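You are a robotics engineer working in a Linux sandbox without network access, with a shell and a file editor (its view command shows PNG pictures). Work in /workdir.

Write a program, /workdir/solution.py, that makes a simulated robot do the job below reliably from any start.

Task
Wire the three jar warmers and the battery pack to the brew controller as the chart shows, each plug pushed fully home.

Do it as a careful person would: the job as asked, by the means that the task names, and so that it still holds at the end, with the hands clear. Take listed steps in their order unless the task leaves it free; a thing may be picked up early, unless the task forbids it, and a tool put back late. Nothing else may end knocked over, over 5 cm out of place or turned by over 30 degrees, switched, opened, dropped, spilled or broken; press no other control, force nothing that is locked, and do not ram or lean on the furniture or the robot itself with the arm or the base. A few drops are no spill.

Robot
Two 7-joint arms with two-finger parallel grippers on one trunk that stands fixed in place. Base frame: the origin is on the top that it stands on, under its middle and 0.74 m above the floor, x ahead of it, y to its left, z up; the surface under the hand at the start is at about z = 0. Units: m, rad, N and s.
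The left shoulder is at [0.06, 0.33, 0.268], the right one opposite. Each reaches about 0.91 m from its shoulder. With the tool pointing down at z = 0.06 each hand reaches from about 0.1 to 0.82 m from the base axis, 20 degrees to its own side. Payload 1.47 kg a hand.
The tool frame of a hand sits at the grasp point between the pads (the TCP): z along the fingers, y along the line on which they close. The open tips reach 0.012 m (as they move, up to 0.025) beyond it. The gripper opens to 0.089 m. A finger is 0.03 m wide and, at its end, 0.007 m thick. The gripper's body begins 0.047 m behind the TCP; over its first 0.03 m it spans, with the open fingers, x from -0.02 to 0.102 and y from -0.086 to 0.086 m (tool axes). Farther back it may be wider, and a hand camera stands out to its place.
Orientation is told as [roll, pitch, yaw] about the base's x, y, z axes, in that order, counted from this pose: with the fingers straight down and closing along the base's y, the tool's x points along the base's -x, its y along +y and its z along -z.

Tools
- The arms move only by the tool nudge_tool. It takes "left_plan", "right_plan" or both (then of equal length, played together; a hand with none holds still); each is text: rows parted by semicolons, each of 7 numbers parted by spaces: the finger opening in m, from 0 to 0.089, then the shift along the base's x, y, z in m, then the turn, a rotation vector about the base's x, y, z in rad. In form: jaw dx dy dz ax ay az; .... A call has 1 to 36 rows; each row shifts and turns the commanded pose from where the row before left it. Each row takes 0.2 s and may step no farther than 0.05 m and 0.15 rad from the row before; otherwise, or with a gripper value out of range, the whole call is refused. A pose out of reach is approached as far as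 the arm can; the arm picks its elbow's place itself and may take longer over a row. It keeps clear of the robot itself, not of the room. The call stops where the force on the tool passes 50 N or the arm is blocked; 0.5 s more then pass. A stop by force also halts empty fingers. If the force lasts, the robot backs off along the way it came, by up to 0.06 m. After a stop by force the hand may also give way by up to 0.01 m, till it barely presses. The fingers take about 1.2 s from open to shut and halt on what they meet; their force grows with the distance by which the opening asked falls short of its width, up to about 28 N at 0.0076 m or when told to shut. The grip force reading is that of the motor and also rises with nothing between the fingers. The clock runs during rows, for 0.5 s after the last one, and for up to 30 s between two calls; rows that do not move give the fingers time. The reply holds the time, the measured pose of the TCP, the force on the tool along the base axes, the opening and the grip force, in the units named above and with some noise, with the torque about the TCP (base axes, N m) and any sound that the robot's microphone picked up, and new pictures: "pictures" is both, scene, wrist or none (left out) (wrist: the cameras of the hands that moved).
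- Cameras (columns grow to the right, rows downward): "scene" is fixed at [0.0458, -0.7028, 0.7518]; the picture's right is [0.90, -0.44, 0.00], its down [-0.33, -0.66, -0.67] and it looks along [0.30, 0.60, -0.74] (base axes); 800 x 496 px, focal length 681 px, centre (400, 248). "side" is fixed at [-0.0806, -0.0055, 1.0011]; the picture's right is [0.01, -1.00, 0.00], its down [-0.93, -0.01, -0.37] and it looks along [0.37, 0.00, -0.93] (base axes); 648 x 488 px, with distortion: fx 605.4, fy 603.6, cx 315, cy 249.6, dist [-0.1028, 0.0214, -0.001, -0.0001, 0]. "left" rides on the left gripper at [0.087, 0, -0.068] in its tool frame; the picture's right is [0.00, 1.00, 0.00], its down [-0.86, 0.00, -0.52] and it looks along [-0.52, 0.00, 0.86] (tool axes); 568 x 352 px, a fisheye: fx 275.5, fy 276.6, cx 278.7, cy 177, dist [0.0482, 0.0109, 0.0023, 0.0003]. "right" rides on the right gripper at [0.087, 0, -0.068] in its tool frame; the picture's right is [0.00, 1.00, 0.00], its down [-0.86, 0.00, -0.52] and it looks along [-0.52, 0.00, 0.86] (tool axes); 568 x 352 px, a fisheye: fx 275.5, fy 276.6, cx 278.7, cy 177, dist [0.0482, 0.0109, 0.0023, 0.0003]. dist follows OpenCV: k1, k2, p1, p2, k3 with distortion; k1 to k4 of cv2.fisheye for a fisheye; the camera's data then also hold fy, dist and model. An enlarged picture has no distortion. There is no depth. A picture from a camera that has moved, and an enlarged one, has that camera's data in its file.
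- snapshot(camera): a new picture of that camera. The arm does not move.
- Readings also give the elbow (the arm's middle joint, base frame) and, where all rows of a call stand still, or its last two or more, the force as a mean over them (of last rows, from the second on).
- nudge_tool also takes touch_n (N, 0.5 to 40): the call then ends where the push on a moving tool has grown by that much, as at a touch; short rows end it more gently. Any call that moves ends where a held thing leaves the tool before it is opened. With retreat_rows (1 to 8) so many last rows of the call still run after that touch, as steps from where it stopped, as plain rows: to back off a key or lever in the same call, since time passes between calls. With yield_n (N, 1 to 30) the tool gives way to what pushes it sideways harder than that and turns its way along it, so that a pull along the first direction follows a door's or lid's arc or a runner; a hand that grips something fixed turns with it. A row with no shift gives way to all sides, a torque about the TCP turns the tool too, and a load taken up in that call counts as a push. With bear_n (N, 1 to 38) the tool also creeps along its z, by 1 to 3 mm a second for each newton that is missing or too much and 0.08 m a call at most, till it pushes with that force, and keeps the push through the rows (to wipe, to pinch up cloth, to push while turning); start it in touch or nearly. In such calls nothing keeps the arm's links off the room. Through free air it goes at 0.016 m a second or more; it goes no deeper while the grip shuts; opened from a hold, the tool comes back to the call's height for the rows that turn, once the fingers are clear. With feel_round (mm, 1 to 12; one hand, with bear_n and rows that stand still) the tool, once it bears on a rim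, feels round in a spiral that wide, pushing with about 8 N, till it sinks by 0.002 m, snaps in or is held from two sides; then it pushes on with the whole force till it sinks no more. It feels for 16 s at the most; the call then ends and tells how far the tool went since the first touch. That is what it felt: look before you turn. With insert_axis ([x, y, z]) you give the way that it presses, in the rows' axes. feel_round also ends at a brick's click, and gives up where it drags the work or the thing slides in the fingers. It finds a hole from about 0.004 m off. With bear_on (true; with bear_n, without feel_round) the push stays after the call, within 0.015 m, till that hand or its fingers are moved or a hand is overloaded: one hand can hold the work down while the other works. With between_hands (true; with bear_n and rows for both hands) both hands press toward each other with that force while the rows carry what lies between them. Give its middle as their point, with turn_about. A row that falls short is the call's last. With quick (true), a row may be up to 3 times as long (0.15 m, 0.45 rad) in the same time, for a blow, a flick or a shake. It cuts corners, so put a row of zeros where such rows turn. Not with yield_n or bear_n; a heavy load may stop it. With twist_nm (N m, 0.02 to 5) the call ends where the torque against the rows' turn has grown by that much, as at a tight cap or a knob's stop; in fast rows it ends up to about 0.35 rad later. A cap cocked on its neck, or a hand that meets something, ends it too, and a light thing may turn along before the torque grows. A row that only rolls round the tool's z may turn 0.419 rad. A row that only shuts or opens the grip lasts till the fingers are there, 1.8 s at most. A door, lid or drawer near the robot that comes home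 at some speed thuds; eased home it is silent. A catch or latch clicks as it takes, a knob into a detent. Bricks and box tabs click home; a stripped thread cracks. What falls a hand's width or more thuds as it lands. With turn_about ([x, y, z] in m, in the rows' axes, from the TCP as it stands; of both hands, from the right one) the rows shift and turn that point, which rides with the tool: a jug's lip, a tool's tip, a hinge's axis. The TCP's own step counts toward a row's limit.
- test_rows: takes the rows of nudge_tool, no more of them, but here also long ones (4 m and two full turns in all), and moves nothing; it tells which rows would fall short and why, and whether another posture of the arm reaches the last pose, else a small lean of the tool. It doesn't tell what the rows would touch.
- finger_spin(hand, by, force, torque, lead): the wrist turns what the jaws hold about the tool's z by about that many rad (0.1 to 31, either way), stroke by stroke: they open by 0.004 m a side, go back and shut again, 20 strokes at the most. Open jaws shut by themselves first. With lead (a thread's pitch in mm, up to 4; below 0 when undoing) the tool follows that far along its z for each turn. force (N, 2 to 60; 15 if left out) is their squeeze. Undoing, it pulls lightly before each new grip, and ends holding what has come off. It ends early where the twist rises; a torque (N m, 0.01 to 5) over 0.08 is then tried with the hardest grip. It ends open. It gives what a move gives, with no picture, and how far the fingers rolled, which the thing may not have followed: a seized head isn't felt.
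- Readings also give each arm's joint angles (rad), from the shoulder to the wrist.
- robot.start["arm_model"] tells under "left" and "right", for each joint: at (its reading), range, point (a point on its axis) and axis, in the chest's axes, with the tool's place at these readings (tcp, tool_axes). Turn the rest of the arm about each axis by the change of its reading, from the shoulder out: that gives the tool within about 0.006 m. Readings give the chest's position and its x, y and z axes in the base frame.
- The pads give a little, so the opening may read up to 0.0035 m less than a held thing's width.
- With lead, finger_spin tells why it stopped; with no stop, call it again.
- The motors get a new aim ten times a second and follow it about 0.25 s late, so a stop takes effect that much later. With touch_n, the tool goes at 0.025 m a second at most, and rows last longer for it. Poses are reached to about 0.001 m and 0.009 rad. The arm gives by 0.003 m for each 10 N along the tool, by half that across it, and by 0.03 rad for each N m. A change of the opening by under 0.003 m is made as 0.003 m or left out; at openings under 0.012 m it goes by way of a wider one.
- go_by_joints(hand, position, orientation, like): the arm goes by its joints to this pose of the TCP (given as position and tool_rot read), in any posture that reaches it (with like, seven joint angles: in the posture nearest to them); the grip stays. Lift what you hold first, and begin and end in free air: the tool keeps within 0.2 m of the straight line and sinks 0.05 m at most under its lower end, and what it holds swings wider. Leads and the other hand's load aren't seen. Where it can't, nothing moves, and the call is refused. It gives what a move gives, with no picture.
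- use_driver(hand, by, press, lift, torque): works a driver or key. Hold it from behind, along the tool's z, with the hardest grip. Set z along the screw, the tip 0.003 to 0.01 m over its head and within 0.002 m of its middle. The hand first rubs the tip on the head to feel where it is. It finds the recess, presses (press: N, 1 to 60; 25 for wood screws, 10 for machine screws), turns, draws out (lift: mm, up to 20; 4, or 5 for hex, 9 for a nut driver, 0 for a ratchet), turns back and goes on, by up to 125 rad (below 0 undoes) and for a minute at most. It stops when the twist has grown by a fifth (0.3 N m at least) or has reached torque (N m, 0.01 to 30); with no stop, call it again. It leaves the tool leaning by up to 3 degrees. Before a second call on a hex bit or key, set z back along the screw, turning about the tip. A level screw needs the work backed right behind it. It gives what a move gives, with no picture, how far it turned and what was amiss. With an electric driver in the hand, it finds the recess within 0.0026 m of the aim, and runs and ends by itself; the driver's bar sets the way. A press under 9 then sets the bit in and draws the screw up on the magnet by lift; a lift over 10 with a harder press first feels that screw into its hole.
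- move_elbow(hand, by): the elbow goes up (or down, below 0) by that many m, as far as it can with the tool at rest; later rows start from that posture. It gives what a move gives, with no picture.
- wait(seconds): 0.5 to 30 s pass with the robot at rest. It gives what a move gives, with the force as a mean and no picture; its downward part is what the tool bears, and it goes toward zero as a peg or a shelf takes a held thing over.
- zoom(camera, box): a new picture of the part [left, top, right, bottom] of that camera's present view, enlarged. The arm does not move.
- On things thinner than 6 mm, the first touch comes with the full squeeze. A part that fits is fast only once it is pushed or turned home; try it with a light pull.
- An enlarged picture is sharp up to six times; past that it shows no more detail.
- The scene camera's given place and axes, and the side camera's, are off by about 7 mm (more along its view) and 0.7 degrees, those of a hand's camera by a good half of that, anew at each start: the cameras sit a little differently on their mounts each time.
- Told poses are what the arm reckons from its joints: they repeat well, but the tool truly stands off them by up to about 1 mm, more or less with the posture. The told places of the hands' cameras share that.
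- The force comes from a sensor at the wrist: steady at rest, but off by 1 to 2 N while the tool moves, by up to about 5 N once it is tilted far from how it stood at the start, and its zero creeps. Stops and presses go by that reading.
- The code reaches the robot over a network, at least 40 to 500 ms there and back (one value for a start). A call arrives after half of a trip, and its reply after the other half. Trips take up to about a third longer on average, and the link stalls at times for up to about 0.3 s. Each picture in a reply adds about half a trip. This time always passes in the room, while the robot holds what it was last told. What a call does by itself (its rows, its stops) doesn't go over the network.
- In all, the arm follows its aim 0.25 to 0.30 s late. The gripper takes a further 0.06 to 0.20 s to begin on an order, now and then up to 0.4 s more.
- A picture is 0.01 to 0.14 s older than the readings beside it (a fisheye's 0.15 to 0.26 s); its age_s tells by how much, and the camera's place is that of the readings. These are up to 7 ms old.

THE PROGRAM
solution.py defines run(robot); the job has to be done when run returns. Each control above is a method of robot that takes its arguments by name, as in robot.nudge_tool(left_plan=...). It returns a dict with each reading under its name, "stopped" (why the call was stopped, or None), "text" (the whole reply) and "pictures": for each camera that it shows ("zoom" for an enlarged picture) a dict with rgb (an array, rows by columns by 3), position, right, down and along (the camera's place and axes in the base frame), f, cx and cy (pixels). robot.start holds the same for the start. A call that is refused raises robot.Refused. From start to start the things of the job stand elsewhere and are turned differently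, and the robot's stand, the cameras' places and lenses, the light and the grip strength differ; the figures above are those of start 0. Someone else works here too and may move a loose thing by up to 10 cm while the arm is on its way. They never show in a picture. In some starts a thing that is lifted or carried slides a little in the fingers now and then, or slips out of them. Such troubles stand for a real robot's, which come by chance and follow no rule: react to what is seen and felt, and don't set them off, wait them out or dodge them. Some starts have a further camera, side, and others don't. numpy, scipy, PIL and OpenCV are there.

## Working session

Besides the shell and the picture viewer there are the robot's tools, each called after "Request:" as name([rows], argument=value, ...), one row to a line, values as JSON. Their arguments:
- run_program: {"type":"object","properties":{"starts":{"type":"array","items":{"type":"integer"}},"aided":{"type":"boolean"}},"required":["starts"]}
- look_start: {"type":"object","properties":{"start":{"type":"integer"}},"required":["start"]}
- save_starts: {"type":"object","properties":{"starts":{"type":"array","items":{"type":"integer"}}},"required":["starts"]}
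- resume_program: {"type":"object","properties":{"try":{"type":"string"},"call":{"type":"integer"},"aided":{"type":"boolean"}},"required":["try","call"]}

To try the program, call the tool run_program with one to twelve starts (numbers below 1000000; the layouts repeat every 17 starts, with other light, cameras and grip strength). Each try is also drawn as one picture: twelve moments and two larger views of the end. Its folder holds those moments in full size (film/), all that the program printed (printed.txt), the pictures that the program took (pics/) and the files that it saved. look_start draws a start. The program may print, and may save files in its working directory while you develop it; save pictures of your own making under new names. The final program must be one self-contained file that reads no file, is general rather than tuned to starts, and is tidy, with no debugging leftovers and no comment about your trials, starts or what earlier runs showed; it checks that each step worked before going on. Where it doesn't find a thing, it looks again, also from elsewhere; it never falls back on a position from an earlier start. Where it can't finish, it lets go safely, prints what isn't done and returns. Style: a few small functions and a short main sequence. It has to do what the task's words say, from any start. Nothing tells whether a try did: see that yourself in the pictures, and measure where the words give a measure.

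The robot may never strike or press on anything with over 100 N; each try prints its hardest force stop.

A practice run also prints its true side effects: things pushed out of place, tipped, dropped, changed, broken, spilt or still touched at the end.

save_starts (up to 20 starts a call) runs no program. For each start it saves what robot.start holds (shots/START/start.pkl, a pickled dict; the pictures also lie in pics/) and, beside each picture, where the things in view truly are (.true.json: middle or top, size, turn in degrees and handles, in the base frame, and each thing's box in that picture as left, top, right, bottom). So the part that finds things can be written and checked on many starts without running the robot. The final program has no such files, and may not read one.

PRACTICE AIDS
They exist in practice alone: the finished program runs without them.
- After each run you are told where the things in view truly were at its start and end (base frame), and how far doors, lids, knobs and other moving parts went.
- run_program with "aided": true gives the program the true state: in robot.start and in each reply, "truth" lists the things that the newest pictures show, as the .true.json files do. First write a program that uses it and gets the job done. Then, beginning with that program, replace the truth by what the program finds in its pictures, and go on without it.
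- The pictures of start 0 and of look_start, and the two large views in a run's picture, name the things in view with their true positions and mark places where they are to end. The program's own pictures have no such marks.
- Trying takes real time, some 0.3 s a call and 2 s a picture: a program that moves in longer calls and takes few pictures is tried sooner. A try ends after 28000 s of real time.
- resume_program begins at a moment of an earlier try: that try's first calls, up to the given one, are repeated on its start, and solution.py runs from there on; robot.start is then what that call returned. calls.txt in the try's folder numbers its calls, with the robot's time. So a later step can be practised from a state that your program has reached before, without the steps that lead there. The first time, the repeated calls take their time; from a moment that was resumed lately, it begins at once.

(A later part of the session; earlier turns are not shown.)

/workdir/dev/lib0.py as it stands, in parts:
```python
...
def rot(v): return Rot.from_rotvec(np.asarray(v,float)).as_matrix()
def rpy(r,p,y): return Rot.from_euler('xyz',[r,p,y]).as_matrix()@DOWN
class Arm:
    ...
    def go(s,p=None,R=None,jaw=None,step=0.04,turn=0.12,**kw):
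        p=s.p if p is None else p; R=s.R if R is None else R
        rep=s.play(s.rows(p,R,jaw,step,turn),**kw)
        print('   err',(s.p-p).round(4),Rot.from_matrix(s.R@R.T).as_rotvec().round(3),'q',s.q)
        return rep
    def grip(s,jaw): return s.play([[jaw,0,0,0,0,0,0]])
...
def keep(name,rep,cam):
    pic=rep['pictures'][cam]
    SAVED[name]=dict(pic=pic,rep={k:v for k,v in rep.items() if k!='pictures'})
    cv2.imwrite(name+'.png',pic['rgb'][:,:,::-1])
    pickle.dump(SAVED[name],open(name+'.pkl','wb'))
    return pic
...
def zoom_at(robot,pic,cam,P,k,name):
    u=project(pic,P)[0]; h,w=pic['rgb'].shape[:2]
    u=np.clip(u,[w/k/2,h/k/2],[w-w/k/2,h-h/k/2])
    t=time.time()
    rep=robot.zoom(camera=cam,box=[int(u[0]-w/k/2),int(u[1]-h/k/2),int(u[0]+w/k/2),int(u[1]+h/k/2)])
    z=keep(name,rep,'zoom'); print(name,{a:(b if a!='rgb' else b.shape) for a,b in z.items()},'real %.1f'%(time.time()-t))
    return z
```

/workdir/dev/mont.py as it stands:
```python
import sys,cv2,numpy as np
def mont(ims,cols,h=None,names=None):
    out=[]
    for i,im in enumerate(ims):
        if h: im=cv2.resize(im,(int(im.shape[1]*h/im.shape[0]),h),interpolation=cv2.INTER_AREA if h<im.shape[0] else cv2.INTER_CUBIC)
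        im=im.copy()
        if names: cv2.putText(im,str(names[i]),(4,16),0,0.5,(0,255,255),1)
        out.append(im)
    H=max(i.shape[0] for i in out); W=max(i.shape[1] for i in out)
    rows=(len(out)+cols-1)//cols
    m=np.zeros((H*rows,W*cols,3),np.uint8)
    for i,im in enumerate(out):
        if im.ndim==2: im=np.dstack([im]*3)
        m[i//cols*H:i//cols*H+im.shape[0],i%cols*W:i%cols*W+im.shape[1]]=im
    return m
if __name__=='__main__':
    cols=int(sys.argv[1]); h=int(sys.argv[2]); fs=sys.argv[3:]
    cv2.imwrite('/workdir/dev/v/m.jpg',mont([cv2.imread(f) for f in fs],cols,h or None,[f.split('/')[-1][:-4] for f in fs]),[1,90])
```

```bash
cd /workdir; cat > dev/e3.py <<'EOF'
def frame(d,u,a):
    d=np.array(d,float);u=np.array(u,float)
    x=d*np.sin(a)+u*np.cos(a); z=d*np.cos(a)-u*np.sin(a)
    return np.c_[x,np.cross(z,x),z]
def look(robot,name,P,k=2.5,cam='scene'):
    return zoom_at(robot,robot.start['pictures'][cam],cam,P,k,name)
def tr(rep):
    t=rep.get('truth')
    if isinstance(t,dict): t=t.get('things',t)
    for o in t or []:
        if 'plug' in o['name'] and o['centre'][2]>0.02: print('TRUTH',rep['t'],o['name'],o['centre'],o['yaw'],o['tilt'])
def run(robot):
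    L=Arm(robot,'left'); A=Arm(robot,'right')
    L.go([0.33,0.2,0.3],rot([-0.6,0,0])@rpy(0,0,np.pi/2))
    R=frame([0,1,0],[0,0,1],np.pi/2)
    A.go([0.381,-0.269,0.1],R,jaw=0.03)
    A.go([0.381,-0.269,0.027]); A.grip(0)
    A.go([0.381,-0.269,0.36]);A.go([0.35,-0.05,0.42])
    for i in range(5):
        rep=robot.snapshot(camera='left'); tr(rep)
    keep('q0',rep,'left')
    for i,ang in enumerate([0.7,-0.7,-1.2]):
        A.go(R=rot([ang,0,0])@R)
        for j in range(3):
            rep=robot.snapshot(camera='left'); tr(rep); robot.wait(seconds=0.5)
        keep('q%d'%(i+1),rep,'left')
        keep('r%d'%(i+1),robot.snapshot(camera='scene'),'scene')
    A.go([0.381,-0.269,0.36],R)
    A.go([0.381,-0.269,0.027]); A.grip(0.03); A.go([0.381,-0.269,0.1])
    look(robot,'r4',[0.38,-0.3,0],2)
EOF
cat dev/lib0.py dev/e3.py > solution.py
```

```text
(no output)
```

Request:
run_program(starts=[0], aided=true)

```text
start 0: the program crashed; ended at 16 s after 7 calls; force stops 0; side effects: red lead1 a is still touched; picture: runs/004_start0/film.png
truly, at the start (base frame, m): red lead middle [0.148, 0.146, 0.003]; red plug middle [0.13, 0.048, 0.007], turned -178.0 degrees; red plug middle [0.17, 0.049, 0.007], turned -178.0 degrees; red lead middle [0.401, -0.366, 0.003]; red plug middle [0.381, -0.269, 0.007], turned -180.0 degrees; red plug middle [0.421, -0.269, 0.007], turned -180.0 degrees; red lead middle [0.386, 0.287, 0.003]; red plug middle [0.369, 0.189, 0.007], turned -178.0 degrees; red plug middle [0.409, 0.191, 0.007], turned -178.0 degrees; blue lead middle [0.473, -0.366, 0.003]; blue plug middle [0.453, -0.266, 0.007], turned -180.0 degrees; blue plug middle [0.493, -0.266, 0.007], turned -180.0 degrees; blue lead middle [0.287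, 0.239, 0.003]; blue plug middle [0.262, 0.141, 0.007], turned 177.0 degrees; blue plug middle [0.302, 0.139, 0.007], turned 177.0 degrees; blue lead middle [0.457, 0.285, 0.003]
truly, at the end (base frame, m): red lead middle [0.148, 0.146, 0.003]; red plug middle [0.13, 0.048, 0.007], turned -178.0 degrees; red plug middle [0.17, 0.049, 0.007], turned -178.0 degrees; red lead middle [0.329, -0.132, 0.274]; red plug middle [0.35, -0.05, 0.4], turned 180.0 degrees; red plug middle [0.326, -0.167, 0.105], turned 6.0 degrees; red lead middle [0.386, 0.287, 0.003]; red plug middle [0.369, 0.189, 0.007], turned -178.0 degrees; red plug middle [0.409, 0.191, 0.007], turned -178.0 degrees; blue lead middle [0.473, -0.366, 0.003]; blue plug middle [0.453, -0.266, 0.007], turned -180.0 degrees; blue plug middle [0.493, -0.266, 0.007], turned -180.0 degrees; blue lead middle [0.287, 0.239, 0.003]; blue plug middle [0.262, 0.141, 0.007], turned 177.0 degrees; blue plug middle [0.302, 0.139, 0.007], turned 177.0 degrees; blue lead middle [0.457, 0.285, 0.003]
left t 3.6 p [0.3294 0.2001 0.2998] f [-0.1 -0.1  0. ] w 0.0888 0.0 stop None real 2.3
   err [-0.0006  0.0001 -0.0002] [-0.    -0.002 -0.003] q [ 0.878 -0.974 -0.635  2.601  0.035  1.143 -1.171]
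right t 7.3 p [ 0.3811 -0.2698  0.1007] f [-0.2  0.4  0.1] w 0.0297 0.1 stop None real 2.4
   err [ 0.0001 -0.0008  0.0007] [-0.004  0.    -0.003] q [ 0.323 -0.265 -0.141  2.723 -0.066  0.682 -1.332]
right t 8.7 p [ 0.3817 -0.269   0.0272] f [ 0.   0.1 -0.2] w 0.0297 0.0 stop None real 1.0
   err [0.0007 0.     0.0002] [-0.001  0.     0.002] q [ 0.337 -0.009 -0.15   2.761 -0.016  0.391 -1.367]
right t 10.4 p [ 0.3813 -0.2688  0.027 ] f [0.2 0.2 0.2] w 0.0129 28.1 stop None real 1.5
right t 13.2 p [ 0.3804 -0.2692  0.3594] f [-0.4  0.1 -0.6] w 0.0129 27.9 stop None real 4.7
   err [-0.0006 -0.0002 -0.0006] [ 0.005  0.002 -0.002] q [ 0.33  -0.511 -0.103  2.138 -0.051  1.511 -1.326]
right t 15.6 p [ 0.35   -0.0491  0.4205] f [-0.3  0.2 -0.4] w 0.0129 27.6 stop None real 4.9
   err [0.     0.0009 0.0005] [-0.    -0.002 -0.   ] q [ 0.473 -0.215  0.248  1.705  0.052  1.642 -0.85 ]
Traceback (most recent call last):
  File "solution.py", line 81, in run
    rep=robot.snapshot(camera='left'); tr(rep)
                                       ~~^^^^^
  File "solution.py", line 72, in tr
    if 'plug' in o['name'] and o['centre'][2]>0.02: print('TRUTH',rep['t'],o['name'],o['centre'],o['yaw'],o['tilt'])
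                                                                  ~~~^^^^^
KeyError: 't'
```

```bash
cd /workdir; sed -i "s/rep\['t'\],o\['name'\]/o['name']/" dev/e3.py; sed -i "s/L.go(\[0.33,0.2,0.3\],rot(\[-0.6,0,0\])/L.go([0.33,0.15,0.22],rot([-0.7,0,0])/" dev/e3.py; cat dev/lib0.py dev/e3.py > solution.py
```

```text
(no output)
```

Request:
run_program(starts=[0], aided=true)

```text
start 0: the program ran to its end; ended at 57 s after 40 calls; force stops 0; side effects: none; picture: runs/005_start0/film.png
truly, at the start (base frame, m): red lead middle [0.148, 0.146, 0.003]; red plug middle [0.13, 0.048, 0.007], turned -178.0 degrees; red plug middle [0.17, 0.049, 0.007], turned -178.0 degrees; red lead middle [0.401, -0.366, 0.003]; red plug middle [0.381, -0.269, 0.007], turned -180.0 degrees; red plug middle [0.421, -0.269, 0.007], turned -180.0 degrees; red lead middle [0.386, 0.287, 0.003]; red plug middle [0.369, 0.189, 0.007], turned -178.0 degrees; red plug middle [0.409, 0.191, 0.007], turned -178.0 degrees; blue lead middle [0.473, -0.366, 0.003]; blue plug middle [0.453, -0.266, 0.007], turned -180.0 degrees; blue plug middle [0.493, -0.266, 0.007], turned -180.0 degrees; blue lead middle [0.287, 0.239, 0.003]; blue plug middle [0.262, 0.141, 0.007], turned 177.0 degrees; blue plug middle [0.302, 0.139, 0.007], turned 177.0 degrees; blue lead middle [0.457, 0.285, 0.003]
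truly, at the end (base frame, m): red lead middle [0.148, 0.146, 0.003]; red plug middle [0.13, 0.048, 0.007], turned -178.0 degrees; red plug middle [0.17, 0.049, 0.007], turned -178.0 degrees; red lead middle [0.381, -0.356, 0.007]; red plug middle [0.379, -0.265, 0.012], turned 171.0 degrees; red plug middle [0.422, -0.262, 0.007], turned 169.0 degrees; red lead middle [0.386, 0.287, 0.003]; red plug middle [0.369, 0.189, 0.007], turned -178.0 degrees; red plug middle [0.409, 0.191, 0.007], turned -178.0 degrees; blue lead middle [0.473, -0.366, 0.003]; blue plug middle [0.456, -0.266, 0.007], turned 177.0 degrees; blue plug middle [0.493, -0.266, 0.007], turned -180.0 degrees; blue lead middle [0.287, 0.239, 0.003]; blue plug middle [0.262, 0.141, 0.007], turned 177.0 degrees; blue plug middle [0.302, 0.139, 0.007], turned 177.0 degrees; blue lead middle [0.457, 0.285, 0.003]
96] 11.0 9
TRUTH red plug [0.35, -0.05, 0.4] 180.0 90
TRUTH red plug [0.353, -0.166, 0.104] 10.0 7
right t 21.0 p [ 0.3507 -0.0508  0.4209] f [-0.8  0.1 -1.5] w 0.0129 27.8 stop None real 4.2
   err [ 0.0007 -0.0011 -0.0002] [ 0.005 -0.005  0.   ] q [ 0.515 -0.548 -0.051  2.204  0.639  1.201 -1.257]
TRUTH red plug [0.351, -0.038, 0.405] 180.0 130
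TRUTH red plug [0.376, -0.049, 0.075] 11.0 11
TRUTH red plug [0.351, -0.038, 0.405] 180.0 130
TRUTH red plug [0.368, -0.047, 0.074] 11.0 11
TRUTH red plug [0.351, -0.038, 0.405] 180.0 130
TRUTH red plug [0.359, -0.047, 0.074] 10.0 10
right t 31.3 p [ 0.3499 -0.05    0.4214] f [ 0.2 -0.7  1.3] w 0.0129 27.5 stop None real 6.3
   err [-0.0008  0.0008  0.0005] [-0.005 -0.002 -0.004] q [ 0.693  0.3    0.445  1.183 -0.525  2.295 -0.632]
TRUTH red plug [0.35, -0.062, 0.405] 180.0 50
TRUTH red plug [0.342, -0.12, 0.134] 14.0 7
TRUTH red plug [0.35, -0.063, 0.405] 180.0 50
TRUTH red plug [0.343, -0.119, 0.131] 13.0 6
TRUTH red plug [0.35, -0.063, 0.405] 180.0 50
TRUTH red plug [0.345, -0.121, 0.131] 13.0 5
right t 40.4 p [ 0.35   -0.0498  0.4204] f [-0.2 -0.7  1.1] w 0.0129 27.8 stop None real 3.2
   err [ 0.0001  0.0002 -0.001 ] [-0.004 -0.001 -0.001] q [ 0.909  0.592  0.387  1.014 -0.918  2.651 -0.766]
TRUTH red plug [0.35, -0.069, 0.413] -180.0 22
TRUTH red plug [0.356, -0.127, 0.157] 17.0 4
TRUTH red plug [0.35, -0.069, 0.413] -180.0 22
TRUTH red plug [0.357, -0.126, 0.156] 17.0 4
TRUTH red plug [0.35, -0.069, 0.413] -180.0 22
TRUTH red plug [0.357, -0.126, 0.156] 17.0 4
right t 50.5 p [ 0.3814 -0.2693  0.3604] f [-0.1  0.2 -0.2] w 0.0129 28.1 stop None real 4.7
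   err [ 0.0004 -0.0003  0.0004] [ 0.007 -0.007  0.005] q [ 0.365 -0.515 -0.133  2.138 -0.059  1.508 -1.323]
right t 53.3 p [ 0.3806 -0.2697  0.027 ] f [-0.3  0.4  0.3] w 0.0129 28.3 stop None real 5.4
   err [-0.0004 -0.0007  0.    ] [-0.004  0.002  0.001] q [ 0.384 -0.014 -0.199  2.77  -0.003  0.379 -1.389]
right t 54.8 p [ 0.3803 -0.2696  0.0269] f [-0.2  0.3  0.1] w 0.0299 0.0 stop None real 2.2
right t 56.3 p [ 0.3817 -0.2684  0.1004] f [-0.1  0.4  0.3] w 0.0299 0.0 stop None real 1.1
   err [0.0007 0.0006 0.0004] [-0.     0.002 -0.002] q [ 0.363 -0.265 -0.183  2.723 -0.073  0.677 -1.332]
r4 {'position': array([ 0.0458, -0.7028,  0.7518]), 'right': array([ 0.8956, -0.4448,  0.    ]), 'down': array([-0.3297, -0.6638, -0.6713]), 'along': array([ 0.2986,  0.6013, -0.7412]), 'f': 1362.7, 'cx': 218.0, 'cy': 56.0, 'age_s': 0.022, 'rgb': (496, 800, 3)} real 1.0
```

```bash
cd /workdir/runs/005_start0; grep -E "^(right t|TRUTH|stopped)" printed.txt | cut -c1-120; python3 ../../dev/mont.py 4 300 q0.png q1.png q2.png q3.png r4.png r1.png r2.png r3.png
```

```text
right t 7.6 p [ 0.3811 -0.2702  0.1009] f [0.  0.2 0.1] w 0.0297 0.1 stop None real 2.5
right t 8.9 p [ 0.3807 -0.2687  0.0273] f [0.  0.1 0. ] w 0.0297 0.1 stop None real 1.1
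right t 10.7 p [ 0.3809 -0.2688  0.027 ] f [-0.1  0.  -0.1] w 0.0131 27.8 stop None real 1.7
right t 13.4 p [ 0.3805 -0.2683  0.3595] f [-0.1  0.1 -0.4] w 0.0129 28.1 stop None real 4.7
right t 15.6 p [ 0.35   -0.0497  0.4211] f [-0.1  0.2 -0.7] w 0.0129 28.0 stop None real 4.1
TRUTH red plug [0.35, -0.05, 0.4] 180.0 90
TRUTH red plug [0.385, -0.063, 0.103] 20.0 18
TRUTH red plug [0.35, -0.05, 0.4] 180.0 90
TRUTH red plug [0.326, -0.152, 0.102] 6.0 6
TRUTH red plug [0.35, -0.05, 0.4] 180.0 90
TRUTH red plug [0.384, -0.119, 0.099] 17.0 8
TRUTH red plug [0.35, -0.05, 0.4] 180.0 90
TRUTH red plug [0.342, -0.092, 0.096] 11.0 9
TRUTH red plug [0.35, -0.05, 0.4] 180.0 90
TRUTH red plug [0.353, -0.166, 0.104] 10.0 7
right t 21.0 p [ 0.3507 -0.0508  0.4209] f [-0.8  0.1 -1.5] w 0.0129 27.8 stop None real 4.2
TRUTH red plug [0.351, -0.038, 0.405] 180.0 130
TRUTH red plug [0.376, -0.049, 0.075] 11.0 11
TRUTH red plug [0.351, -0.038, 0.405] 180.0 130
TRUTH red plug [0.368, -0.047, 0.074] 11.0 11
TRUTH red plug [0.351, -0.038, 0.405] 180.0 130
TRUTH red plug [0.359, -0.047, 0.074] 10.0 10
right t 31.3 p [ 0.3499 -0.05    0.4214] f [ 0.2 -0.7  1.3] w 0.0129 27.5 stop None real 6.3
TRUTH red plug [0.35, -0.062, 0.405] 180.0 50
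TRUTH red plug [0.342, -0.12, 0.134] 14.0 7
TRUTH red plug [0.35, -0.063, 0.405] 180.0 50
TRUTH red plug [0.343, -0.119, 0.131] 13.0 6
TRUTH red plug [0.35, -0.063, 0.405] 180.0 50
TRUTH red plug [0.345, -0.121, 0.131] 13.0 5
right t 40.4 p [ 0.35   -0.0498  0.4204] f [-0.2 -0.7  1.1] w 0.0129 27.8 stop None real 3.2
TRUTH red plug [0.35, -0.069, 0.413] -180.0 22
TRUTH red plug [0.356, -0.127, 0.157] 17.0 4
TRUTH red plug [0.35, -0.069, 0.413] -180.0 22
TRUTH red plug [0.357, -0.126, 0.156] 17.0 4
TRUTH red plug [0.35, -0.069, 0.413] -180.0 22
TRUTH red plug [0.357, -0.126, 0.156] 17.0 4
right t 50.5 p [ 0.3814 -0.2693  0.3604] f [-0.1  0.2 -0.2] w 0.0129 28.1 stop None real 4.7
right t 53.3 p [ 0.3806 -0.2697  0.027 ] f [-0.3  0.4  0.3] w 0.0129 28.3 stop None real 5.4
right t 54.8 p [ 0.3803 -0.2696  0.0269] f [-0.2  0.3  0.1] w 0.0299 0.0 stop None real 2.2
right t 56.3 p [ 0.3817 -0.2684  0.1004] f [-0.1  0.4  0.3] w 0.0299 0.0 stop None real 1.1
```

View /workdir/dev/v/m.jpg

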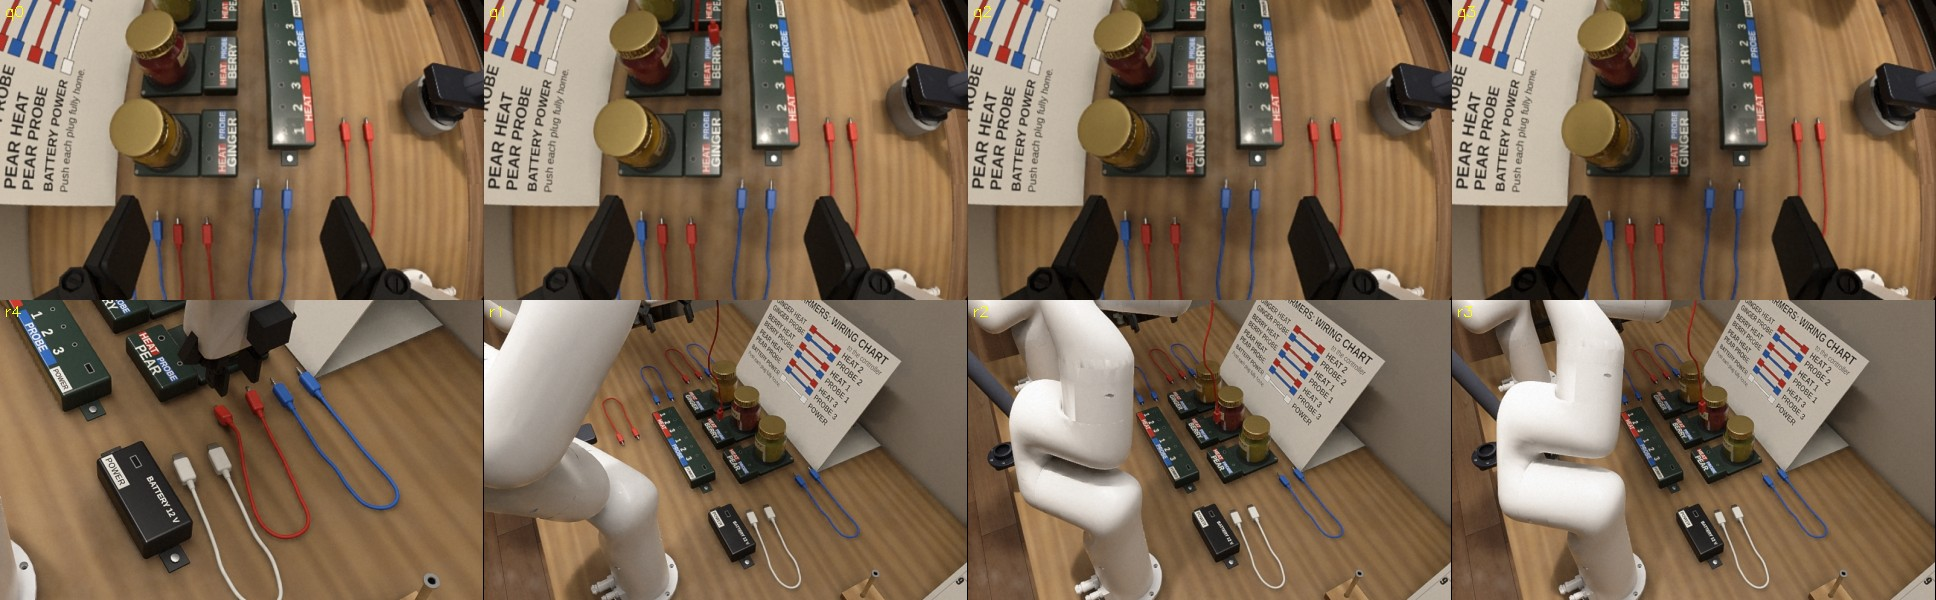

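```bash
cd /workdir; mkdir -p src; cat > src/a_core.py <<'EOF'
"""Wire the jar warmers and the battery pack to the brew controller as the chart shows."""
import itertools
from dataclasses import dataclass

import cv2
import numpy as np
from scipy.optimize import least_squares
from scipy.spatial.transform import Rotation

UP = np.array([0.0, 0.0, 1.0])
TOOL_DOWN = np.diag([-1.0, 1.0, -1.0])
CAMERA_IN_TOOL = np.array([0.087, 0.0, -0.068])
CAMERA_PITCH = 0.545          # angle between the fingers and the hand camera's axis


class Trouble(Exception):
    """A step did not work."""


def unit(v):
    return v / np.linalg.norm(v, axis=-1, keepdims=True)


def turn(vector):
    return Rotation.from_rotvec(vector).as_matrix()


def heading(angle):
    return np.array([np.cos(angle), np.sin(angle), 0.0])


def wrap(angle):
    return (angle + np.pi) % (2 * np.pi) - np.pi


def attitude(angles):
    """Tool axes for [roll, pitch, yaw]."""
    return Rotation.from_euler("xyz", angles).as_matrix() @ TOOL_DOWN


# ---------------------------------------------------------------- cameras

class View:
    """A picture with its camera model; mount is the camera's measured offset (turn, shift)."""

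    def __init__(self, picture, mount=np.zeros(6)):
        self.picture = picture
        self.rgb = np.ascontiguousarray(picture["rgb"])
        told = np.column_stack([picture["right"], picture["down"], picture["along"]])
        told = Rotation.from_matrix(told).as_matrix()
        self.axes = told @ turn(mount[:3])
        self.origin = np.asarray(picture["position"]) + told @ mount[3:]
        self.focal = np.array([picture["f"], picture.get("fy", picture["f"])])
        self.centre = np.array([picture["cx"], picture["cy"]]) - 0.5
        self.fisheye = picture["dist"] if picture.get("model") == "fisheye" else None

    def _stretch(self, angle):
        return 1 + sum(k * angle ** (2 * i + 2) for i, k in enumerate(self.fisheye))

    def pixels(self, points):
        local = (np.asarray(points) - self.origin) @ self.axes
        if self.fisheye is None:
            flat = local[..., :2] / np.maximum(local[..., 2:], 1e-4)
        else:
            radius = np.linalg.norm(local[..., :2], axis=-1, keepdims=True) + 1e-12
            angle = np.arctan2(radius, local[..., 2:])
            flat = local[..., :2] / radius * angle * self._stretch(angle)
        return flat * self.focal + self.centre

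    def rays(self, pixels):
        flat = (np.asarray(pixels, float) - self.centre) / self.focal
        depth = np.ones_like(flat[..., :1])
        if self.fisheye is not None:
            radius = angle = np.linalg.norm(flat, axis=-1, keepdims=True) + 1e-12
            for _ in range(8):
                angle = radius / self._stretch(angle)
            flat, depth = flat / radius * np.sin(angle), np.cos(angle)
        return unit(np.concatenate([flat, depth], -1)) @ self.axes.T

    def sample(self, points):
        """The colours at which a grid of points appears; black outside the picture."""
        at = np.clip(self.pixels(points), -9, 9999).astype(np.float32)
        return cv2.remap(self.rgb, at[..., 0], at[..., 1], cv2.INTER_LINEAR)


# ---------------------------------------------------------------- arms

class Hand:
    """One arm, with the pose last commanded and the last readings."""

    def __init__(self, robot, name):
        self.robot, self.name = robot, name
        self.side = 1 if name == "left" else -1
        self.mount = np.zeros(6)
        self.lens = View(robot.start["pictures"][name])
        self.angles = np.zeros(3)
        self.read(robot.start, adopt=True)
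        self.jaw = min(self.width, 0.089)

    def read(self, reply, adopt=False):
        self.measured = np.array(reply[self.name + "_position"])
        self.axes = attitude(reply[self.name + "_tool_rot"])
        self.width = reply[self.name + "_gripper_width"]
        self.force = np.array(reply[self.name + "_contact_force"])
        if adopt:
            self.position = self.measured
            self.angles = self.angles + wrap(np.array(reply[self.name + "_tool_rot"]) - self.angles)

    def rows(self, position, angles, jaw, count):
        """Rows to a pose, easing in and out so that a hanging plug stays still."""
        share = np.linspace(0, 1, count + 1)
        if count > 3:
            share = share - np.sin(2 * np.pi * share) / (2 * np.pi)
        places = self.position + np.outer(share, position - self.position)
        turns = Rotation.from_euler("xyz", self.angles + np.outer(share, angles - self.angles))
        steps = np.hstack([np.diff(places, axis=0), (turns[1:] * turns[:-1].inv()).as_rotvec()])
        return [" ".join(f"{v:.5f}" for v in (jaw, *step)) for step in steps]

    def go(self, position=None, angles=None, jaw=None, **options):
        return move([(self, position, angles, jaw)], **options)

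    def look(self, point=None, field=0.62):
        """An enlarged picture round a point, field rad to each side."""
        self.lens = View(self.lens.picture | self.camera_pose(), self.mount)
        height, width = self.lens.rgb.shape[:2]
        half = min(field * self.lens.focal[0], height / 2)
        middle = self.lens.centre if point is None else self.lens.pixels(point)
        x, y = np.clip(middle, half, [width - half, height - half])
        box = [int(x - half), int(y - half), int(x + half), int(y + half)]
        return View(self.robot.zoom(camera=self.name, box=box)["pictures"]["zoom"], self.mount)

    def camera_pose(self):
        right, down, along = (self.axes @ turn([0, -CAMERA_PITCH, 0]) @ turn(UP * np.pi / 2)).T
        return dict(position=self.measured + self.axes @ CAMERA_IN_TOOL, right=right, down=down, along=along)


def move(goals, seconds=0.0, **options):
    """Take hands together to their goals (hand, position, angles, jaw); None keeps a value."""
    goals = [(hand, hand.position if p is None else np.array(p, float),
              hand.angles if a is None else np.array(a, float), hand.jaw if j is None else j)
             for hand, p, a, j in goals]
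    need = max(max(np.linalg.norm(p - hand.position) / 0.024, np.linalg.norm(a - hand.angles) / 0.065)
               for hand, p, a, _ in goals)
    count = int(np.ceil(max(need, seconds / 0.2, 1)))
    plans = {hand.name + "_plan": hand.rows(p, a, j, count) for hand, p, a, j in goals}
    for first in range(0, count, 36):
        reply = goals[0][0].robot.nudge_tool(
            **{key: "; ".join(rows[first:first + 36]) for key, rows in plans.items()}, **options)
        if reply["stopped"]:
            break
    for hand, p, a, j in goals:
        hand.position, hand.angles, hand.jaw = p, a, j
        hand.read(reply)
        astray = np.linalg.norm(hand.measured - p) > 0.004 or np.abs(hand.axes - attitude(a)).max() > 0.03
        hand.read(reply, adopt=astray or bool(reply["stopped"]))
    return reply


def camera_over(eye, target, yaw):
    """The tool pose that puts the hand camera at eye, tipped toward target in the plane of that yaw."""
    sight = np.asarray(target, float) - eye
    angles = np.array([0, CAMERA_PITCH - np.arctan2(sight @ heading(yaw), -sight[2]), yaw])
    return eye - attitude(angles) @ CAMERA_IN_TOOL, angles
EOF
cat > dev/dbg.py <<'EOF'


# ======== development wrapper (not part of the final program)
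import pickle as _pk, time as _time
class _Log:
    def __init__(s, robot):
        s._r=robot; s.start=robot.start; s.Refused=robot.Refused; s.n=0; s.t=0; s.last=robot.start
    def __getattr__(s, name):
        fn=getattr(s._r,name)
        def call(**kw):
            s.n+=1; t0=_time.time()
            rep=fn(**kw)
            if 't' in rep: s.t=rep['t']; s.last=rep
            if name in('zoom','snapshot'): print(f'  [{s.n}] {name} {kw.get("camera")}'); 
            elif 'left_position' in rep:
                o={k:v for k,v in kw.items() if not k.endswith('_plan')}
                txt=''
                for h in('left','right'):
                    if h+'_plan' in kw or kw.get('hand')==h:
                        txt+=f" {h[0].upper()} p{rep[h+'_position']} r{rep[h+'_tool_rot']} f{rep[h+'_contact_force']} w{rep[h+'_gripper_width']}/{rep[h+'_finger_force']} q{[round(v,2) for v in rep[h+'_joint angles']]}"
                extra=[l for l in rep['text'].split('\n') if not l.startswith(('t:','left_','right_','chest','left joints','right joints'))]
                print(f'  [{s.n}] t={s.t} {name}{txt} {o or ""} {extra or ""}')
            else: print(f'  [{s.n}] {name}: {rep["text"][:400]}')
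            if 'truth' in rep: s.truth=rep['truth']
            return rep
        return call
_run=run
def run(robot):
    np.set_printoptions(precision=4,suppress=True,linewidth=200)
    return _run(_Log(robot))
EOF
cat > dev/e4.py <<'EOF'
def run(robot):
    L,R=Hand(robot,'left'),Hand(robot,'right')
    def both(eye,target,yaw):
        move([(h,*camera_over(np.array(eye)*[1,h.side,1],np.array(target)*[1,h.side,1],yaw*h.side),None) for h in (L,R)])
    both([0.30,0.27,0.42],[0.33,0.27,0],0)
    for h in (L,R): robot.snapshot(camera=h.name); h.look()
    both([0.33,0.25,0.42],[0.33,0.2,0],np.pi/2)
    for h in (L,R): robot.snapshot(camera=h.name); h.look()
    for h,o in ((L,R),(R,L)):
        s=h.side
        move([(o,[0.35,-0.3*s,0.32],[0,0,0],None),(h,*camera_over(np.array([0.30,-0.04+0.06*s,0.40]),[0.32,-0.04,0],0),None)])
        h.look()
        h.go(*camera_over(np.array([0.16,-0.04+0.04*s,0.33]),[0.33,-0.04,0],0.0)); h.look()
        if s==1:
            h.go(*camera_over(np.array([0.26,0.0,0.36]),[0.56,0,0.13],0.0)); robot.snapshot(camera=h.name); h.look([0.57,0,0.14])
        h.go(*camera_over(np.array([0.31,-0.04+0.18*s,0.34]),[0.32,-0.04,0],-s*np.pi/2*-1)); h.look()
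EOF
cat src/a_core.py dev/e4.py dev/dbg.py > solution.py
```

```text
(no output)
```

Request:
run_program(starts=[0])

```text
start 0: the program ran to its end; ended at 54 s after 25 calls; force stops 0; side effects: none; picture: runs/006_start0/film.png
truly, at the start (base frame, m): red lead middle [0.148, 0.146, 0.003]; red plug middle [0.13, 0.048, 0.007], turned -178.0 degrees; red plug middle [0.17, 0.049, 0.007], turned -178.0 degrees; red lead middle [0.401, -0.366, 0.003]; red plug middle [0.381, -0.269, 0.007], turned -180.0 degrees; red plug middle [0.421, -0.269, 0.007], turned -180.0 degrees; red lead middle [0.386, 0.287, 0.003]; red plug middle [0.369, 0.189, 0.007], turned -178.0 degrees; red plug middle [0.409, 0.191, 0.007], turned -178.0 degrees; blue lead middle [0.473, -0.366, 0.003]; blue plug middle [0.453, -0.266, 0.007], turned -180.0 degrees; blue plug middle [0.493, -0.266, 0.007], turned -180.0 degrees; blue lead middle [0.287, 0.239, 0.003]; blue plug middle [0.262, 0.141, 0.007], turned 177.0 degrees; blue plug middle [0.302, 0.139, 0.007], turned 177.0 degrees; blue lead middle [0.457, 0.285, 0.003]
truly, at the end (base frame, m): red lead middle [0.148, 0.146, 0.003]; red plug middle [0.13, 0.048, 0.007], turned -178.0 degrees; red plug middle [0.17, 0.049, 0.007], turned -178.0 degrees; red lead middle [0.401, -0.366, 0.003]; red plug middle [0.381, -0.269, 0.007], turned -180.0 degrees; red plug middle [0.421, -0.269, 0.007], turned -180.0 degrees; red lead middle [0.386, 0.287, 0.003]; red plug middle [0.369, 0.189, 0.007], turned -178.0 degrees; red plug middle [0.409, 0.191, 0.007], turned -178.0 degrees; blue lead middle [0.473, -0.366, 0.003]; blue plug middle [0.453, -0.266, 0.007], turned -180.0 degrees; blue plug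 middle [0.493, -0.266, 0.007], turned -180.0 degrees; blue lead middle [0.287, 0.239, 0.003]; blue plug middle [0.262, 0.141, 0.007], turned 177.0 degrees; blue plug middle [0.302, 0.139, 0.007], turned 177.0 degrees; blue lead middle [0.457, 0.285, 0.003]
  [1] t=2.6 nudge_tool L p[0.3474, 0.2696, 0.3194] r[0.0, 0.477, 0.002] f[-0.3, 0.1, 0.0] w0.0888/0.0 q[1.5, -0.59, -1.04, 1.98, -0.23, 1.89, -2.52] R p[0.3466, -0.2705, 0.3201] r[-0.002, 0.475, -0.002] f[-1.7, -1.5, -0.1] w0.0888/0.2 q[0.57, -0.25, -0.37, 2.0, 0.01, 1.84, -2.91]  
  [2] snapshot left
  [3] zoom left
  [4] snapshot right
  [5] zoom right
  [6] t=11.2 nudge_tool L p[0.3307, 0.2764, 0.3124] r[0.003, 0.66, 1.567] f[-0.3, -0.2, 0.2] w0.0888/0.0 q[0.65, -0.94, -0.7, 2.51, 0.11, 1.33, -1.44] R p[0.3304, -0.2768, 0.3126] r[0.002, 0.658, -1.569] f[-0.5, 0.4, -1.3] w0.0888/0.0 q[0.13, -0.72, -0.35, 2.49, 0.43, 1.44, -1.77]  
  [7] snapshot left
  [8] zoom left
  [9] snapshot right
  [10] zoom right
  [11] t=20.4 nudge_tool L p[0.3446, 0.0193, 0.2987] r[0.0, 0.496, 0.004] f[-0.2, 0.3, -0.1] w0.0888/0.0 q[1.55, 0.2, -1.0, 1.69, 0.42, 1.78, -2.62] R p[0.3504, -0.3001, 0.3192] r[0.002, 0.003, -0.005] f[-0.2, -0.1, 0.1] w0.0888/0.2 q[0.52, -0.68, -0.29, 2.34, -0.18, 1.46, -2.83]  
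  [12] zoom left
  [13] t=23.4 nudge_tool L p[0.2424, -0.0007, 0.2552] r[0.001, 0.07, -0.002] f[0.0, 0.0, 0.3] w0.0888/0.0 q[1.72, -0.37, -0.61, 2.26, -0.15, 1.23, -1.94]  
  [14] zoom left
  [15] t=26.4 nudge_tool L p[0.3662, -0.0002, 0.3276] r[0.004, -0.375, -0.004] f[-0.5, -0.4, 0.1] w0.0888/0.1 q[1.61, -0.33, -0.56, 2.11, -0.55, 1.18, -1.9]  
  [16] snapshot left
  [17] zoom left
  [18] t=35.2 nudge_tool L p[0.3103, 0.1254, 0.2304] r[0.007, 1.028, 1.574] f[-0.2, -0.4, 0.0] w0.0888/0.1 q[1.03, -1.06, -0.93, 2.95, 0.33, 0.64, -1.51]  
  [19] zoom left
  [20] t=42.7 nudge_tool L p[0.3504, 0.2988, 0.3191] r[0.002, 0.002, 0.002] f[-0.3, -0.1, 0.4] w0.0888/0.1 q[1.28, -0.99, -0.7, 2.29, -0.57, 1.69, -2.37] R p[0.3447, -0.1004, 0.2986] r[0.002, 0.49, 0.002] f[-1.7, -1.5, 0.0] w0.0888/0.1 q[0.7, -0.04, -0.18, 1.87, 0.23, 1.73, -2.64]  
  [21] zoom right
  [22] t=45.8 nudge_tool R p[0.242, -0.08, 0.2553] r[0.002, 0.064, 0.0] f[-0.3, -0.1, 0.1] w0.0888/0.0 q[0.8, -0.55, 0.09, 2.45, 0.1, 1.27, -2.3]  
  [23] zoom right
  [24] t=53.3 nudge_tool R p[0.3106, -0.2062, 0.2293] r[0.003, 1.032, -1.569] f[-1.2, 0.3, -1.9] w0.0888/0.1 q[0.29, -0.71, -0.55, 2.84, 0.73, 1.2, -2.06]  
  [25] zoom right
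```

```bash
cd /workdir/runs/006_start0; cut -c1-330 printed.txt | grep -v zoom; ls pics; python3 ../../dev/mont.py 4 400 pics/*zoom.png
```

```text
  [1] t=2.6 nudge_tool L p[0.3474, 0.2696, 0.3194] r[0.0, 0.477, 0.002] f[-0.3, 0.1, 0.0] w0.0888/0.0 q[1.5, -0.59, -1.04, 1.98, -0.23, 1.89, -2.52] R p[0.3466, -0.2705, 0.3201] r[-0.002, 0.475, -0.002] f[-1.7, -1.5, -0.1] w0.0888/0.2 q[0.57, -0.25, -0.37, 2.0, 0.01, 1.84, -2.91]  
  [2] snapshot left
  [4] snapshot right
  [6] t=11.2 nudge_tool L p[0.3307, 0.2764, 0.3124] r[0.003, 0.66, 1.567] f[-0.3, -0.2, 0.2] w0.0888/0.0 q[0.65, -0.94, -0.7, 2.51, 0.11, 1.33, -1.44] R p[0.3304, -0.2768, 0.3126] r[0.002, 0.658, -1.569] f[-0.5, 0.4, -1.3] w0.0888/0.0 q[0.13, -0.72, -0.35, 2.49, 0.43, 1.44, -1.77]  
  [7] snapshot left
  [9] snapshot right
  [11] t=20.4 nudge_tool L p[0.3446, 0.0193, 0.2987] r[0.0, 0.496, 0.004] f[-0.2, 0.3, -0.1] w0.0888/0.0 q[1.55, 0.2, -1.0, 1.69, 0.42, 1.78, -2.62] R p[0.3504, -0.3001, 0.3192] r[0.002, 0.003, -0.005] f[-0.2, -0.1, 0.1] w0.0888/0.2 q[0.52, -0.68, -0.29, 2.34, -0.18, 1.46, -2.83]  
  [13] t=23.4 nudge_tool L p[0.2424, -0.0007, 0.2552] r[0.001, 0.07, -0.002] f[0.0, 0.0, 0.3] w0.0888/0.0 q[1.72, -0.37, -0.61, 2.26, -0.15, 1.23, -1.94]  
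  [15] t=26.4 nudge_tool L p[0.3662, -0.0002, 0.3276] r[0.004, -0.375, -0.004] f[-0.5, -0.4, 0.1] w0.0888/0.1 q[1.61, -0.33, -0.56, 2.11, -0.55, 1.18, -1.9]  
  [16] snapshot left
  [18] t=35.2 nudge_tool L p[0.3103, 0.1254, 0.2304] r[0.007, 1.028, 1.574] f[-0.2, -0.4, 0.0] w0.0888/0.1 q[1.03, -1.06, -0.93, 2.95, 0.33, 0.64, -1.51]  
  [20] t=42.7 nudge_tool L p[0.3504, 0.2988, 0.3191] r[0.002, 0.002, 0.002] f[-0.3, -0.1, 0.4] w0.0888/0.1 q[1.28, -0.99, -0.7, 2.29, -0.57, 1.69, -2.37] R p[0.3447, -0.1004, 0.2986] r[0.002, 0.49, 0.002] f[-1.7, -1.5, 0.0] w0.0888/0.1 q[0.7, -0.04, -0.18, 1.87, 0.23, 1.73, -2.64]  
  [22] t=45.8 nudge_tool R p[0.242, -0.08, 0.2553] r[0.002, 0.064, 0.0] f[-0.3, -0.1, 0.1] w0.0888/0.0 q[0.8, -0.55, 0.09, 2.45, 0.1, 1.27, -2.3]  
  [24] t=53.3 nudge_tool R p[0.3106, -0.2062, 0.2293] r[0.003, 1.032, -1.569] f[-1.2, 0.3, -1.9] w0.0888/0.1 q[0.29, -0.71, -0.55, 2.84, 0.73, 1.2, -2.06]  
000_left.json
000_left.png
000_right.json
000_right.png
000_scene.json
000_scene.png
000_side.json
000_side.png
002_left.json
002_left.png
003_zoom.json
003_zoom.png
004_right.json
004_right.png
005_zoom.json
005_zoom.png
009_left.json
009_left.png
010_zoom.json
010_zoom.png
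011_right.json
011_right.png
012_zoom.json
012_zoom.png
015_zoom.json
015_zoom.png
017_zoom.json
017_zoom.png
020_left.json
020_left.png
021_zoom.json
021_zoom.png
024_zoom.json
024_zoom.png
027_zoom.json
027_zoom.png
029_zoom.json
029_zoom.png
032_zoom.json
032_zoom.png
```

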